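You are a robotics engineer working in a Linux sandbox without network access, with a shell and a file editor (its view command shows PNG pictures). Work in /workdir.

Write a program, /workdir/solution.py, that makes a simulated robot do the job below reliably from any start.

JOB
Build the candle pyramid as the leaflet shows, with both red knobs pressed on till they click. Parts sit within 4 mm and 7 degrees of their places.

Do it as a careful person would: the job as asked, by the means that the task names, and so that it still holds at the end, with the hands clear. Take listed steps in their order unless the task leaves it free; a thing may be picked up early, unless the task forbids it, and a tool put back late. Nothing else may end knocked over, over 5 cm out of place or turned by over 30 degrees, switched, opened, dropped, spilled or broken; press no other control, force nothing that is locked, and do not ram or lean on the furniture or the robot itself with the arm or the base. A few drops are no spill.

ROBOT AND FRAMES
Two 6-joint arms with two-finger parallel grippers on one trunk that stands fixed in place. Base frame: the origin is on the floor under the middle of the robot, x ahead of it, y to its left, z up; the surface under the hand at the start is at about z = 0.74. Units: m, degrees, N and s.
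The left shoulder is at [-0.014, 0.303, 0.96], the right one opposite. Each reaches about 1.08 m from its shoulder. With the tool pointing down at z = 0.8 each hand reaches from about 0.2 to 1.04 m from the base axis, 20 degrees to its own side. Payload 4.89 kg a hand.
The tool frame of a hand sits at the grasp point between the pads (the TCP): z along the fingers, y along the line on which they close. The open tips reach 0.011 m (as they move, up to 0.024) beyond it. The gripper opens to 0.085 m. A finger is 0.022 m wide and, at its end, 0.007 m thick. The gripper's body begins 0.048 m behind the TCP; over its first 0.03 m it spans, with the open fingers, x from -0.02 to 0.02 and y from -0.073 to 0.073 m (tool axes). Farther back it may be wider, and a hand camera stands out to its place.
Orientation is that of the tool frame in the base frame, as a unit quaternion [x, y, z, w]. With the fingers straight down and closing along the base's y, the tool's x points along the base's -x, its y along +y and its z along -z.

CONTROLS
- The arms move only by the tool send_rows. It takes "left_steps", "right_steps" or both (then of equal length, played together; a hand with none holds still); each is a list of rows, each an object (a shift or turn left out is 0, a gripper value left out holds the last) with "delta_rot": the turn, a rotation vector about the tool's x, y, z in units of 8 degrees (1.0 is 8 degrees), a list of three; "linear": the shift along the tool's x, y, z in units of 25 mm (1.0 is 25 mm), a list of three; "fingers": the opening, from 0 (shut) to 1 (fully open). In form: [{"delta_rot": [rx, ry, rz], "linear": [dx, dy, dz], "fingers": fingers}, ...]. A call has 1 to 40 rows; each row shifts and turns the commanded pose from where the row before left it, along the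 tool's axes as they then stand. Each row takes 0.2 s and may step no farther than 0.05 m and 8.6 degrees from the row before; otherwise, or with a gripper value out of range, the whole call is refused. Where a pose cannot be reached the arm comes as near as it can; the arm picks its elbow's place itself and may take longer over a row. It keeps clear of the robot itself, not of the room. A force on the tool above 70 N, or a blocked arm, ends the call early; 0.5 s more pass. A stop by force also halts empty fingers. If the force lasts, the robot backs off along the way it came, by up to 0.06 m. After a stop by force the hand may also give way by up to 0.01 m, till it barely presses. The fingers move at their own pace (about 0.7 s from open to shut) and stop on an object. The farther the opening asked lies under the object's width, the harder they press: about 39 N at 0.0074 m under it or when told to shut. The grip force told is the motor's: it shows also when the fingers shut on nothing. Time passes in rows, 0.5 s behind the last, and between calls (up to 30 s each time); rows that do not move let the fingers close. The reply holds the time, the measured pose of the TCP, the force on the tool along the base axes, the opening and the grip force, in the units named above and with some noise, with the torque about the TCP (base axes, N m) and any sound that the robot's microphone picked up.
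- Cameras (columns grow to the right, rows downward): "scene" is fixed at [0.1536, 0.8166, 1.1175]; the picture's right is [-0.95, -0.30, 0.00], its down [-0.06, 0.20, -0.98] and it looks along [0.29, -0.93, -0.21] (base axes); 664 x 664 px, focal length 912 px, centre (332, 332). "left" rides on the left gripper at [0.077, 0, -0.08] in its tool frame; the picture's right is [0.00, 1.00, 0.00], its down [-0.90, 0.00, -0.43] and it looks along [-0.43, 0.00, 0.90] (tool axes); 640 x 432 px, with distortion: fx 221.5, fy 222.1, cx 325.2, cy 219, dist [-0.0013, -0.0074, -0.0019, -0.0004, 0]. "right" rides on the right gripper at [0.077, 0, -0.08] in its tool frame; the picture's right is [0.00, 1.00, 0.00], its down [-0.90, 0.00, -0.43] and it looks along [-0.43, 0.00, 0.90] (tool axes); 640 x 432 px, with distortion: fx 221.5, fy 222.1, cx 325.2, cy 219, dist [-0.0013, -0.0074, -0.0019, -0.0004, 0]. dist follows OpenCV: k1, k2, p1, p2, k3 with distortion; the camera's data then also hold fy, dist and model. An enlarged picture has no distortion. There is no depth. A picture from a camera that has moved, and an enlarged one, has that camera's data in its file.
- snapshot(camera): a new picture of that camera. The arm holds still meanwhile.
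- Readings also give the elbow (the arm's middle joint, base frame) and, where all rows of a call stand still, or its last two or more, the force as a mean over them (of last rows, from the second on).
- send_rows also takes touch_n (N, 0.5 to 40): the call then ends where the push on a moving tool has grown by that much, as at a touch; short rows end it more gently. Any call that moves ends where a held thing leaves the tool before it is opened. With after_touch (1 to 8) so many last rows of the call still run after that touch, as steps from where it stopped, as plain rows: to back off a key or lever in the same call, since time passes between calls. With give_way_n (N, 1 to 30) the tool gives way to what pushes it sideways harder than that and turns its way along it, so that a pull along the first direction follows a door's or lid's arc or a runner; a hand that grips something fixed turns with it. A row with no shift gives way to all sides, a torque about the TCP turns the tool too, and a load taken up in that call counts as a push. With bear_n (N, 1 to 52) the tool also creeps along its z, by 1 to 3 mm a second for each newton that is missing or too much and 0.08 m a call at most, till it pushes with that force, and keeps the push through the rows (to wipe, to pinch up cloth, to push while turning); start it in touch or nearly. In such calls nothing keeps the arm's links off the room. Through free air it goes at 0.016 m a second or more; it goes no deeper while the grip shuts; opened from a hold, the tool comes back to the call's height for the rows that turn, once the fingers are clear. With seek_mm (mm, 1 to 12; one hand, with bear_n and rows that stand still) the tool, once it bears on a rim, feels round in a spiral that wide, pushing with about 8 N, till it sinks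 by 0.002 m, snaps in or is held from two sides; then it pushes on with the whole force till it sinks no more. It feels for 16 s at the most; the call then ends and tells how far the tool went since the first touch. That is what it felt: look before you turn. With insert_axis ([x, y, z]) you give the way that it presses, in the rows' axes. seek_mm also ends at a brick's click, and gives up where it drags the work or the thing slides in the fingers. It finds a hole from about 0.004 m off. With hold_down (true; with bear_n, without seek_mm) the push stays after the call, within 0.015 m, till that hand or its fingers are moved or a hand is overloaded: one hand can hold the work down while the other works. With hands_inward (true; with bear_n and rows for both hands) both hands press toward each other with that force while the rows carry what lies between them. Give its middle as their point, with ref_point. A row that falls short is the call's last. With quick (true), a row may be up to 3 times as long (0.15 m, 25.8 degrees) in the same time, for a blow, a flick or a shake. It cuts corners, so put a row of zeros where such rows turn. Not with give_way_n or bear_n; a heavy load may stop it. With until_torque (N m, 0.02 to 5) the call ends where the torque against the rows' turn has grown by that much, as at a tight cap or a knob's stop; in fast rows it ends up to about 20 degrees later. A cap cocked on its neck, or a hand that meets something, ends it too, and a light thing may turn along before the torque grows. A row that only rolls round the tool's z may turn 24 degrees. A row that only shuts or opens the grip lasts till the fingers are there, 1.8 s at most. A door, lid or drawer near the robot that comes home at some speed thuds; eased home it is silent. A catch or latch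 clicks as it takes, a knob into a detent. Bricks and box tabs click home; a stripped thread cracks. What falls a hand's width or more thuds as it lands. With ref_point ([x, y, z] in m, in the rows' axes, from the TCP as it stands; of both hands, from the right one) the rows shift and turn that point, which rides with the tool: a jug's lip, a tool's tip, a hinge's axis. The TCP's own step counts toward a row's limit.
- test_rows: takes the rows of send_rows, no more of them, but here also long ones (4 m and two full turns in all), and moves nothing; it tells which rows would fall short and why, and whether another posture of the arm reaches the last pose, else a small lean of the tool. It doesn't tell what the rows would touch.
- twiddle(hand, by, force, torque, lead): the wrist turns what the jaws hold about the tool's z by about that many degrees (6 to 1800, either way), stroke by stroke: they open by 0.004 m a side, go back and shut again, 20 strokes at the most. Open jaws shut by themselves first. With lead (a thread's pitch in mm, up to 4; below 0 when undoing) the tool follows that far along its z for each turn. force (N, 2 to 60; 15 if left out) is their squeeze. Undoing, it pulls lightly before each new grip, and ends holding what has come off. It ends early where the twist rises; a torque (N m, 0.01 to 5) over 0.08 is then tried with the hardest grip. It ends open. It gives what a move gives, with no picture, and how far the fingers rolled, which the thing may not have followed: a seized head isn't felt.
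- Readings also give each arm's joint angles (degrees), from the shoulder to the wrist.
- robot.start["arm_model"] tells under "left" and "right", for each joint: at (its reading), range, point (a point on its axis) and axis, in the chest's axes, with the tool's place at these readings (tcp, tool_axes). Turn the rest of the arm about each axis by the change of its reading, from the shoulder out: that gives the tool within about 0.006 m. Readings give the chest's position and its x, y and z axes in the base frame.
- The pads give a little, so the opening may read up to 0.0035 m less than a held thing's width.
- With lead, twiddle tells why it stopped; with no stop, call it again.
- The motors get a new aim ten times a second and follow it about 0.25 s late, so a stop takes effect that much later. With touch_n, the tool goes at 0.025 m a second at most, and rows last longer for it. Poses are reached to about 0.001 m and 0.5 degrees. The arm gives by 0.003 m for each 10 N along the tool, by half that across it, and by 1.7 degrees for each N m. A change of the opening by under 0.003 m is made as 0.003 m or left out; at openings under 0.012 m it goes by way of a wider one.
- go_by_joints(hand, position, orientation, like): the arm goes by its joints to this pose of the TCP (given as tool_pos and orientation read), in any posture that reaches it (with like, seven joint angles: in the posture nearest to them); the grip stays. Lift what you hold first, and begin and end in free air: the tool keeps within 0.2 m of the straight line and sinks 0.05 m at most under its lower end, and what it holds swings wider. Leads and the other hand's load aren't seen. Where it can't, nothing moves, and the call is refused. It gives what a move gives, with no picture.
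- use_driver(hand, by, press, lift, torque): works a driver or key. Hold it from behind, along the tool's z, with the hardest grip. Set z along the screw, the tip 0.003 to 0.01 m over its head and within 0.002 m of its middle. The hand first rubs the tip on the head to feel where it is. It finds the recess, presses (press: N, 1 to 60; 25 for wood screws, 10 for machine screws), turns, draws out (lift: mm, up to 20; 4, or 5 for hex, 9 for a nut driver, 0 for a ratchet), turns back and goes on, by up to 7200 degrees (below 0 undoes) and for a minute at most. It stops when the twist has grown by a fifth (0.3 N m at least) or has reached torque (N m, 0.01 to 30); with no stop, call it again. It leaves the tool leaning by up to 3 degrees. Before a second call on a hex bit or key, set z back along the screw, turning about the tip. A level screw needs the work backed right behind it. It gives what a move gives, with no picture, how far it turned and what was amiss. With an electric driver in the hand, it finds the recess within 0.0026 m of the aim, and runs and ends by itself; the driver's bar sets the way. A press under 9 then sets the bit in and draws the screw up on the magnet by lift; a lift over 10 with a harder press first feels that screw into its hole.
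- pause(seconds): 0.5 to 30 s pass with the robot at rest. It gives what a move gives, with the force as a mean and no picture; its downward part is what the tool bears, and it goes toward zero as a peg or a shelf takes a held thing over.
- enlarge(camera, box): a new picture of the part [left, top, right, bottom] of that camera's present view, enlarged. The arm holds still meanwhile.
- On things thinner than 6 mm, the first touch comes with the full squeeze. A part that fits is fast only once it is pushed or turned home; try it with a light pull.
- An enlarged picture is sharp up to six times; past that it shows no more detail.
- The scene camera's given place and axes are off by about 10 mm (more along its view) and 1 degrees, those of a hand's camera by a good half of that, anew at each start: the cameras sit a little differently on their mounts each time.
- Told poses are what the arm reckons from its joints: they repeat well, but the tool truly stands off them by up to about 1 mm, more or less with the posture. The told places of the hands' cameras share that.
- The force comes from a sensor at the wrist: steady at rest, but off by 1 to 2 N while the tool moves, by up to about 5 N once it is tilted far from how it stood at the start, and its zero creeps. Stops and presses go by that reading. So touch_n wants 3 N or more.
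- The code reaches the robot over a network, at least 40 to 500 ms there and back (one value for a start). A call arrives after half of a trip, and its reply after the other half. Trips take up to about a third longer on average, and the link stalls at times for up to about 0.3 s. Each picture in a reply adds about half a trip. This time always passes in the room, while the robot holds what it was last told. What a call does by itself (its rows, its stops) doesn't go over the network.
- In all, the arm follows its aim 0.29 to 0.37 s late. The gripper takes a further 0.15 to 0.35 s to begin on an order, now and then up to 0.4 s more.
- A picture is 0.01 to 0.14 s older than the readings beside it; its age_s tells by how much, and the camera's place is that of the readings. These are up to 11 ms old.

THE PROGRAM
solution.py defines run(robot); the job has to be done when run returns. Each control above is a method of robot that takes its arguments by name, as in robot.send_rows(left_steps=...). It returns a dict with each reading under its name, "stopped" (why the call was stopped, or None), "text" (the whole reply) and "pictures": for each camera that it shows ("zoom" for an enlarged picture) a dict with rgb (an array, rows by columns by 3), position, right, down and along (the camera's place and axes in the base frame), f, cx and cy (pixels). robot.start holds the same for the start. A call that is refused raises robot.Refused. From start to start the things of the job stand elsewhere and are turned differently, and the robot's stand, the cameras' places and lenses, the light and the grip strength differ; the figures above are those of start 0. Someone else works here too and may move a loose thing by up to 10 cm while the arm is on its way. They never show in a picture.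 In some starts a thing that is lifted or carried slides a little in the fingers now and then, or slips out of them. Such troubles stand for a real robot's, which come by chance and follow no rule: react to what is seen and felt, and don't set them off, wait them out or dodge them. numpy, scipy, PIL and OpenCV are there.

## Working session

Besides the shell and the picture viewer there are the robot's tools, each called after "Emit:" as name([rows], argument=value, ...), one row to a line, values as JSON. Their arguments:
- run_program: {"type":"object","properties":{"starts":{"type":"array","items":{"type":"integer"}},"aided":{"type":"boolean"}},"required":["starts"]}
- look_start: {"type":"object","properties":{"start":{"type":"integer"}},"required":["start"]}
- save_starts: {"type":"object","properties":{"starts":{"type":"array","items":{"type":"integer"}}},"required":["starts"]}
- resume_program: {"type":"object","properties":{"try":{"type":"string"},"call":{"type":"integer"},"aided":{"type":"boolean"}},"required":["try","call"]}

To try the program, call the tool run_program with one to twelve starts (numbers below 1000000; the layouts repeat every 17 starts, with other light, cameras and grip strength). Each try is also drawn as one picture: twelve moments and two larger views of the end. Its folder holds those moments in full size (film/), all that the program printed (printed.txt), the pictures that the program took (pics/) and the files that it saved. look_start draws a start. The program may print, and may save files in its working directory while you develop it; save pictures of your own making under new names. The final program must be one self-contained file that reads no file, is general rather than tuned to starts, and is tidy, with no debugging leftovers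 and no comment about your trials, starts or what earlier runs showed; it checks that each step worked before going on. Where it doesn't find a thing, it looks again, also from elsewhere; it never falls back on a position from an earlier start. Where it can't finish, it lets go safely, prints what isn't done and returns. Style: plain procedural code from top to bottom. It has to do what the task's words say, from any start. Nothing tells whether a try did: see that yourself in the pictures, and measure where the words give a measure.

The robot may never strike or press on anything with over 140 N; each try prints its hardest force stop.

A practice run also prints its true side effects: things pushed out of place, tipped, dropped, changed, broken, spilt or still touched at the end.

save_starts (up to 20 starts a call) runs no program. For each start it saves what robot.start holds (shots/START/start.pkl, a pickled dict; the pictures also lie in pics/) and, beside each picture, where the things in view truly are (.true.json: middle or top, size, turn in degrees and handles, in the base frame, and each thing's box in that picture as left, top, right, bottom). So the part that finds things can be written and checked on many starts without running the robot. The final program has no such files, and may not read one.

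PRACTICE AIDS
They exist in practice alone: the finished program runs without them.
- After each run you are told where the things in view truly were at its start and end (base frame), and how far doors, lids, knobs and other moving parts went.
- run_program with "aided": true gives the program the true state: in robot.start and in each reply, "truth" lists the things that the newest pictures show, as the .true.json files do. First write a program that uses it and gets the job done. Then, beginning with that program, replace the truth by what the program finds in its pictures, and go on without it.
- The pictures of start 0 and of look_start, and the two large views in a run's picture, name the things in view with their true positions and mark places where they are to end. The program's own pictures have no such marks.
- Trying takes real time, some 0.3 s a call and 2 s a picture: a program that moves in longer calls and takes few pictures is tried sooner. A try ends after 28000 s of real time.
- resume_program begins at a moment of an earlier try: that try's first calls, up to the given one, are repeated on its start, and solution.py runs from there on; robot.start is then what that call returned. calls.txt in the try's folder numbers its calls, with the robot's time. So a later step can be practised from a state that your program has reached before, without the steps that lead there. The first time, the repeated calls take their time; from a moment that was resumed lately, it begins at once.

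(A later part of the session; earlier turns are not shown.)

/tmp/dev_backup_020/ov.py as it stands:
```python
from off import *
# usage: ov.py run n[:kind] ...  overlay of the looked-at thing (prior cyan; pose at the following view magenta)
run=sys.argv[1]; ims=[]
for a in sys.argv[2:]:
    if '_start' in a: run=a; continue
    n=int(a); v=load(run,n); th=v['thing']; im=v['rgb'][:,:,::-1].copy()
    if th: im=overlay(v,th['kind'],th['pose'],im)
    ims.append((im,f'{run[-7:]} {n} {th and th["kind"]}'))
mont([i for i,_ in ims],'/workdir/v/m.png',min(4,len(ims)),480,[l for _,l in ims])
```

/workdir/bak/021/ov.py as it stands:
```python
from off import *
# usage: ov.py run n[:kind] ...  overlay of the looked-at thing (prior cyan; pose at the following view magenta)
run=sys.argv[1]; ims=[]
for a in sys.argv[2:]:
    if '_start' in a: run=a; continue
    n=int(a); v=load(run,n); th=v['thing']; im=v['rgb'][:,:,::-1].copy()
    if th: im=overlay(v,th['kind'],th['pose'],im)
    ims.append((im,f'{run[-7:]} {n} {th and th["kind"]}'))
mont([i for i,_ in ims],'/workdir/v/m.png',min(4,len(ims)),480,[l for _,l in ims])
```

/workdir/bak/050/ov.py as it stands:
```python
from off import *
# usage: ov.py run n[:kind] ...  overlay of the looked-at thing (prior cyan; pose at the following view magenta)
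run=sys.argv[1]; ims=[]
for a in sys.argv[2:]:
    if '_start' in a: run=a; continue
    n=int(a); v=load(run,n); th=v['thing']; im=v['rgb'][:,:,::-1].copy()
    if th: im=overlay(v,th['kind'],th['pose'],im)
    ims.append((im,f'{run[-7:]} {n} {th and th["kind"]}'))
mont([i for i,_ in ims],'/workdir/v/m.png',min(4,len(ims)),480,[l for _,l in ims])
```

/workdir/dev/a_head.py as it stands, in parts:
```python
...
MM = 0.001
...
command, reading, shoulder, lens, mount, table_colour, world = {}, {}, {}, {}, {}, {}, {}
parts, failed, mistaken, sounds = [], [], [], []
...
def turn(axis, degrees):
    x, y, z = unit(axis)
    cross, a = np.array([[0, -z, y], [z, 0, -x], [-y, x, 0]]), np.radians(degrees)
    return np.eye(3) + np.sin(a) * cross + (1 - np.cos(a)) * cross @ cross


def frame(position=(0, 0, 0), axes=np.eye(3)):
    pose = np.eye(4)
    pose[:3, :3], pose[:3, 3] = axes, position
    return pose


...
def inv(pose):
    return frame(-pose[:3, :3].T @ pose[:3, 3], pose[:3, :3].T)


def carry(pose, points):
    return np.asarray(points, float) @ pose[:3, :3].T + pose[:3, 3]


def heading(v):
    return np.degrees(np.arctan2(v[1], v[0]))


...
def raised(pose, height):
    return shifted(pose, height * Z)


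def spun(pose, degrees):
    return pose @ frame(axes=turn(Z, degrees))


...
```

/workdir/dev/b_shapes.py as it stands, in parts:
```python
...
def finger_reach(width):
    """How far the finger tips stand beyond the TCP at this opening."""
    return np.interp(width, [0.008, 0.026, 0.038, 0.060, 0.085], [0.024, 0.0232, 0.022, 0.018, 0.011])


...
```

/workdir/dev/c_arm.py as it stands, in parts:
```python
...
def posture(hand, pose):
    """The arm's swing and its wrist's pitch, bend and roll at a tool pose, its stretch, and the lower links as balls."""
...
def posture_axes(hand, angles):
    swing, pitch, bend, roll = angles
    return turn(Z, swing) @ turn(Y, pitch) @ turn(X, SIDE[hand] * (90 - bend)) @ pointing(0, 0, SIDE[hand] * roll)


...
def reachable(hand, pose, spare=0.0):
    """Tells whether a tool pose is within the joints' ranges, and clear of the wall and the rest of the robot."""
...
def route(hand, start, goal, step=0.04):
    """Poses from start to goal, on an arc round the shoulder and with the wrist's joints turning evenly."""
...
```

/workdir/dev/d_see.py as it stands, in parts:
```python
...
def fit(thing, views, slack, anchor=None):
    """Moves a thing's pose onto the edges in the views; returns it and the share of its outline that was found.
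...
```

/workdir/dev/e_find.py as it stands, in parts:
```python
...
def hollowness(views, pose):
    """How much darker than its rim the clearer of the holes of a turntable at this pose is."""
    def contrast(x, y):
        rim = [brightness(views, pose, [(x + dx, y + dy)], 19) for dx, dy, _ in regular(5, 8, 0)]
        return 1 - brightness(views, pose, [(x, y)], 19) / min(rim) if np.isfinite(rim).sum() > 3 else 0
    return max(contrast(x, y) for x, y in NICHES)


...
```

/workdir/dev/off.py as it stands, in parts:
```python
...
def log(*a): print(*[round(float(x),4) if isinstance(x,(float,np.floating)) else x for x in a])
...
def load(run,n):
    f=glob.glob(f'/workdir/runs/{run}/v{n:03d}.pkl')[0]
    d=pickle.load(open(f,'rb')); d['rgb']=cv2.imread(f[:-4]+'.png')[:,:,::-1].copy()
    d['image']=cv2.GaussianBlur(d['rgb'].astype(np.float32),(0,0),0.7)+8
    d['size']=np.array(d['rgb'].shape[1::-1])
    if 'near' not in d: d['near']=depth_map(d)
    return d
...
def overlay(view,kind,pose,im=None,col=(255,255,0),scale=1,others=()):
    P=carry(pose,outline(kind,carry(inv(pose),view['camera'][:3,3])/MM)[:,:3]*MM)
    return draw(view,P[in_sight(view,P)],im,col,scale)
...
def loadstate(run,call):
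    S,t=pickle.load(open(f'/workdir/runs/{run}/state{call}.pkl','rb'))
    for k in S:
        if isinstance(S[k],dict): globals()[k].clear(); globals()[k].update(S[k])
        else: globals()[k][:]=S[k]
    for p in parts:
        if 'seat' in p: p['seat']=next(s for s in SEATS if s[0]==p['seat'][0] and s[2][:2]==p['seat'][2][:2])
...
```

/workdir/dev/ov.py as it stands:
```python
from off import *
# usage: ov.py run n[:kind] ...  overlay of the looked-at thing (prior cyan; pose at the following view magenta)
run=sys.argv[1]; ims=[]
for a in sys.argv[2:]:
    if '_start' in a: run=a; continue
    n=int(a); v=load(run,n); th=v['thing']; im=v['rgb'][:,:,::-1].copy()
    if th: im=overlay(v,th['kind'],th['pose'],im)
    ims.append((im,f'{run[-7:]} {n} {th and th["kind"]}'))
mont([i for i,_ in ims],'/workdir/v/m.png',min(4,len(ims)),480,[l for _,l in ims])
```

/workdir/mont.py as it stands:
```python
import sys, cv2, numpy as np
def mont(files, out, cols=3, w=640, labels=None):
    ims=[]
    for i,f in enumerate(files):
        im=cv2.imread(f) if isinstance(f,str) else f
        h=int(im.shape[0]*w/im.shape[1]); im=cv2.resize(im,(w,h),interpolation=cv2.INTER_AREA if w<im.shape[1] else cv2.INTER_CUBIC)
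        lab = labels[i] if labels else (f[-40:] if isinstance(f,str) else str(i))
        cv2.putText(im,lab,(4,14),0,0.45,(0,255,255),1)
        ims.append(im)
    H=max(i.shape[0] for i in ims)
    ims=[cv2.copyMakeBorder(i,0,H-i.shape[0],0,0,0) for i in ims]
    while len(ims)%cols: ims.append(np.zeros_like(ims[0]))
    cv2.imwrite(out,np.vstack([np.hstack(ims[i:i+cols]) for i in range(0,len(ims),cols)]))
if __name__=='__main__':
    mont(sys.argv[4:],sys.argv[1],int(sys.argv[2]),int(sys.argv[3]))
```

Emit:
run_program(starts=[338,339,341,336], aided=true)

```text
start 338: the program ran to its end; ended at 538 s after 341 calls; force stops 1, the hardest at 168 N; side effects: pyramid tree is still touched; picture: runs/064_start338/film.png
truly, at the start (base frame, m): pyramid base middle [0.631, 0.053, 0.751], turned -127.0 degrees; thin candle middle [0.419, 0.212, 0.778], turned -44.0 degrees; thin candle middle [0.469, 0.164, 0.778], turned -44.0 degrees; thin candle middle [0.457, 0.252, 0.778], turned -44.0 degrees; thin candle middle [0.508, 0.204, 0.778], turned -44.0 degrees; turned pillar middle [0.478, 0.311, 0.814], turned -44.0 degrees; turned pillar middle [0.565, 0.228, 0.814], turned -44.0 degrees; wooden tree middle [0.331, 0.276, 0.752], turned 82.0 degrees; wooden snowman middle [0.383, 0.045, 0.751], turned -53.0 degrees; thin spindle middle [0.522, 0.27, 0.817], turned -44.0 degrees; white turntable middle [0.747, -0.143, 0.767], turned -36.0 degrees; green beam middle [0.73, -0.233, 0.764], turned -36.0 degrees; vane wheel middle [0.893, -0.141, 0.778], turned -36.0 degrees; round knob middle [0.81, -0.233, 0.768], turned 144.0 degrees; round knob middle [0.872, -0.298, 0.768], turned -5.0 degrees; green t-shirt middle [0.614,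 0.416, 0.775], its own corners (two of the hem, then the upper outer ends) [[0.56, 0.332, 0.742], [0.634, 0.386, 0.741], [0.715, 0.417, 0.741], [0.521, 0.461, 0.741]], the middle of its top edge [0.655, 0.512, 0.748], 22% lying open
truly, at the end (base frame, m): pyramid base middle [0.631, 0.053, 0.751], turned -127.0 degrees; thin candle middle [0.419, 0.212, 0.778], turned -44.0 degrees; thin candle middle [0.469, 0.164, 0.778], turned -44.0 degrees; thin candle middle [0.457, 0.252, 0.778], turned -44.0 degrees; thin candle middle [0.508, 0.204, 0.778], turned -44.0 degrees; turned pillar middle [0.478, 0.311, 0.814], turned -44.0 degrees; turned pillar middle [0.565, 0.228, 0.814], turned -44.0 degrees; wooden tree middle [0.594, 0.054, 0.942], turned -63.0 degrees; wooden snowman middle [0.656, 0.032, 0.791], turned -128.0 degrees; thin spindle middle [0.522, 0.27, 0.817], turned -44.0 degrees; white turntable middle [0.631, 0.053, 0.771], turned 52.0 degrees; green beam middle [0.729, -0.233, 0.764], turned -36.0 degrees; vane wheel middle [0.893, -0.141, 0.778], turned -36.0 degrees; round knob middle [0.81, -0.233, 0.768], turned 144.0 degrees; round knob middle [0.872, -0.298, 0.768], turned -5.0 degrees; small peg board middle [0.463, 0.208, 0.749], turned -44.0 degrees
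Setback: the turntable slipped out of the fingers.
Setback: the right arm did not get there: stopped in row 5 (right hand): the force on the tool passed its limit at 168 N (the readings are from after the stop); the commanded pose is now the measured one.
Setback: row 14 steps farther than a row can; nothing moved.
Setback: row 13 steps farther than a row can; nothing moved.
Setback: row 11 steps farther than a row can; nothing moved.
Setback: row 11 steps farther than a row can; nothing moved.
Setback: row 11 steps farther than a row can; nothing moved.
The right hand could not be put away: row 11 steps farther than a row can; nothing moved.
Not done: tree or snowman not in place, candle not in place, candle not in place, candle not in place, candle not in place, pillar not in place, pillar not in place, spindle not in place, beam not in place, knob not in place, knob not in place, wheel not in place, turntable askew, snowman askew.

start 339: the program ran to its end; ended at 1392 s after 901 calls; force stops 0; side effects: none; picture: runs/064_start339/film.png
truly, at the start (base frame, m): pyramid base middle [0.65, 0.023, 0.751], turned -45.0 degrees; thin candle middle [0.401, 0.197, 0.778], turned -48.0 degrees; thin candle middle [0.448, 0.144, 0.778], turned -48.0 degrees; thin candle middle [0.443, 0.234, 0.778], turned -48.0 degrees; thin candle middle [0.489, 0.182, 0.778], turned -48.0 degrees; turned pillar middle [0.469, 0.29, 0.814], turned -48.0 degrees; turned pillar middle [0.549, 0.201, 0.814], turned -48.0 degrees; wooden tree middle [0.514, 0.066, 0.752], turned 101.0 degrees; wooden snowman middle [0.301, 0.244, 0.751], turned 37.0 degrees; thin spindle middle [0.509, 0.246, 0.817], turned -48.0 degrees; white turntable middle [0.748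, -0.143, 0.767], turned -44.0 degrees; green beam middle [0.719, -0.23, 0.764], turned -44.0 degrees; vane wheel middle [0.915, -0.182, 0.778], turned -133.0 degrees; round knob middle [0.817, -0.321, 0.768], turned -65.0 degrees; round knob middle [0.798, -0.239, 0.768], turned 46.0 degrees; green t-shirt middle [0.614, 0.416, 0.775], its own corners (two of the hem, then the upper outer ends) [[0.56, 0.332, 0.742], [0.634, 0.386, 0.741], [0.715, 0.417, 0.741], [0.521, 0.461, 0.741]], the middle of its top edge [0.655, 0.512, 0.748], 22% lying open
truly, at the end (base frame, m): pyramid base middle [0.65, 0.023, 0.751], turned -45.0 degrees; thin candle middle [0.649, 0.095, 0.781], turned -51.0 degrees; thin candle middle [0.722, 0.023, 0.781], turned -51.0 degrees; thin candle middle [0.651, -0.049, 0.781], turned -75.0 degrees; thin candle middle [0.577, 0.022, 0.78], turned -67.0 degrees; turned pillar middle [0.6, 0.072, 0.816], turned -54.0 degrees; turned pillar middle [0.7, -0.027, 0.816], turned -77.0 degrees; wooden tree middle [0.627, -0.002, 0.791], turned 47.0 degrees; wooden snowman middle [0.672, 0.046, 0.791], turned 22.0 degrees; thin spindle middle [0.65, 0.022, 0.841], turned -62.0 degrees; white turntable middle [0.65, 0.022, 0.771], turned -43.0 degrees; green beam middle [0.65, 0.023, 0.866], turned -45.0 degrees; vane wheel middle [0.65, 0.023, 0.917], turned -117.0 degrees; round knob middle [0.6, 0.072, 0.883], turned -34.0 degrees; round knob middle [0.7, -0.027, 0.883], turned 61.0 degrees; green t-shirt middle [0.614, 0.416, 0.775], its own corners (two of the hem, then the upper outer ends) [[0.56, 0.332, 0.742], [0.634, 0.386, 0.741], [0.715, 0.417, 0.741], [0.521, 0.461, 0.741]], the middle of its top edge [0.655, 0.512, 0.748], 22% lying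 open
Setback: the candle slipped out of the fingers.
Setback: the beam slipped out of the fingers.
The pyramid is built.

start 341: the program ran to its end; ended at 1965 s after 1147 calls; force stops 0; side effects: none; picture: runs/064_start341/film.png
truly, at the start (base frame, m): pyramid base middle [0.639, 0.068, 0.751], turned -53.0 degrees; thin candle middle [0.429, 0.209, 0.778], turned -45.0 degrees; thin candle middle [0.478, 0.159, 0.778], turned -45.0 degrees; thin candle middle [0.469, 0.248, 0.778], turned -45.0 degrees; thin candle middle [0.518, 0.198, 0.778], turned -45.0 degrees; turned pillar middle [0.492, 0.306, 0.814], turned -45.0 degrees; turned pillar middle [0.576, 0.22, 0.814], turned -45.0 degrees; wooden tree middle [0.388, 0.169, 0.778], turned -45.0 degrees; wooden snowman middle [0.437, 0.119, 0.777], turned -45.0 degrees; thin spindle middle [0.534, 0.263, 0.817], turned -45.0 degrees; white turntable middle [0.772, -0.127, 0.767], turned -48.0 degrees; green beam middle [0.737, -0.213, 0.764], turned -48.0 degrees; vane wheel middle [0.968, -0.19, 0.778], turned -121.0 degrees; round knob middle [0.816, -0.229, 0.768], turned 132.0 degrees; round knob middle [0.816, -0.311, 0.768], turned -80.0 degrees; green t-shirt middle [0.614, 0.416, 0.775], its own corners (two of the hem, then the upper outer ends) [[0.56, 0.332, 0.742], [0.634, 0.386, 0.741], [0.715, 0.417, 0.741], [0.521, 0.461, 0.741]], the middle of its top edge [0.655, 0.512, 0.748], 22% lying open
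truly, at the end (base frame, m): pyramid base middle [0.639, 0.068, 0.751], turned -53.0 degrees; thin candle middle [0.648, 0.139, 0.781], turned -65.0 degrees; thin candle middle [0.71, 0.058, 0.781], turned -65.0 degrees; thin candle middle [0.629, -0.003, 0.781], turned -57.0 degrees; thin candle middle [0.567, 0.078, 0.781], turned -65.0 degrees; turned pillar middle [0.681, 0.012, 0.816], turned -80.0 degrees; turned pillar middle [0.596, 0.124, 0.816], turned -41.0 degrees; wooden tree middle [0.613, 0.048, 0.791], turned -61.0 degrees; wooden snowman middle [0.665, 0.088, 0.791], turned -76.0 degrees; thin spindle middle [0.639, 0.068, 0.841], turned -68.0 degrees; white turntable middle [0.639, 0.068, 0.771], turned -52.0 degrees; green beam middle [0.639, 0.068, 0.866], turned -53.0 degrees; vane wheel middle [0.717, 0.237, 0.76], turned -26.0 degrees; round knob middle [0.596, 0.124, 0.883], turned 170.0 degrees; round knob middle [0.681, 0.012, 0.883], turned -36.0 degrees; green t-shirt middle [0.614, 0.416, 0.775], its own corners (two of the hem, then the upper outer ends) [[0.56, 0.332, 0.742], [0.634, 0.386, 0.741], [0.715, 0.417, 0.741], [0.521, 0.461, 0.741]], the middle of its top edge [0.655, 0.512, 0.748], 22% lying open
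Setback: the knob slipped out of the fingers.
Setback: the wheel slipped out of the fingers.
Setback: the fingers did not get round the wheel.
Setback: the fingers did not get round the wheel.
Setback: the fingers did not get round the wheel.
Setback: the fingers did not get round the wheel.
Setback: the fingers did not get round the wheel.
Not done: wheel not in place.

start 336: the program ran to its end; ended at 1244 s after 866 calls; force stops 0; side effects: none; picture: runs/064_start336/film.png
truly, at the start (base frame, m): pyramid base middle [0.483, -0.324, 0.751], turned 46.0 degrees; thin candle middle [0.427, -0.048, 0.778], turned -85.0 degrees; thin candle middle [0.433, -0.117, 0.778], turned -85.0 degrees; thin candle middle [0.483, -0.043, 0.778], turned -85.0 degrees; thin candle middle [0.489, -0.113, 0.778], turned -85.0 degrees; turned pillar middle [0.538, -0.014, 0.814], turned -85.0 degrees; turned pillar middle [0.547, -0.133, 0.814], turned -85.0 degrees; wooden tree middle [0.37, -0.052, 0.778], turned -85.0 degrees; wooden snowman middle [0.376, -0.122, 0.777], turned -85.0 degrees; thin spindle middle [0.542, -0.073, 0.817], turned -85.0 degrees; white turntable middle [0.435, -0.535, 0.767], turned -90.0 degrees; green beam middle [0.352, -0.575, 0.764], turned -90.0 degrees; vane wheel middle [0.523, -0.652, 0.778], turned -90.0 degrees; round knob middle [0.415, -0.658, 0.768], turned -15.0 degrees; round knob middle [0.356, -0.711, 0.768], turned 115.0 degrees; large peg board middle [0.47, -0.605, 0.749], turned -90.0 degrees
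truly, at the end (base frame, m): pyramid base middle [0.482, -0.324, 0.751], turned 46.0 degrees; thin candle middle [0.483, -0.396, 0.781], turned -117.0 degrees; thin candle middle [0.555, -0.323, 0.781], turned -102.0 degrees; thin candle middle [0.41, -0.325, 0.781], turned -103.0 degrees; thin candle middle [0.481, -0.252, 0.781], turned -88.0 degrees; turned pillar middle [0.434, -0.374, 0.816], turned -118.0 degrees; turned pillar middle [0.531, -0.274, 0.816], turned -88.0 degrees; wooden tree middle [0.458, -0.301, 0.791], turned -122.0 degrees; wooden snowman middle [0.506, -0.346, 0.791], turned -106.0 degrees; thin spindle middle [0.483, -0.324, 0.841], turned -100.0 degrees; white turntable middle [0.482, -0.324, 0.771], turned -134.0 degrees; green beam middle [0.483, -0.324, 0.866], turned 46.0 degrees; vane wheel middle [0.483, -0.324, 0.917], turned -62.0 degrees; round knob middle [0.531, -0.274, 0.883], turned 32.0 degrees; round knob middle [0.434, -0.374, 0.883], turned 160.0 degrees; large peg board middle [0.47, -0.605, 0.749], turned -90.0 degrees
Setback: the spindle slipped out of the fingers.
Setback: the knob slipped out of the fingers.
The pyramid is built.
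```

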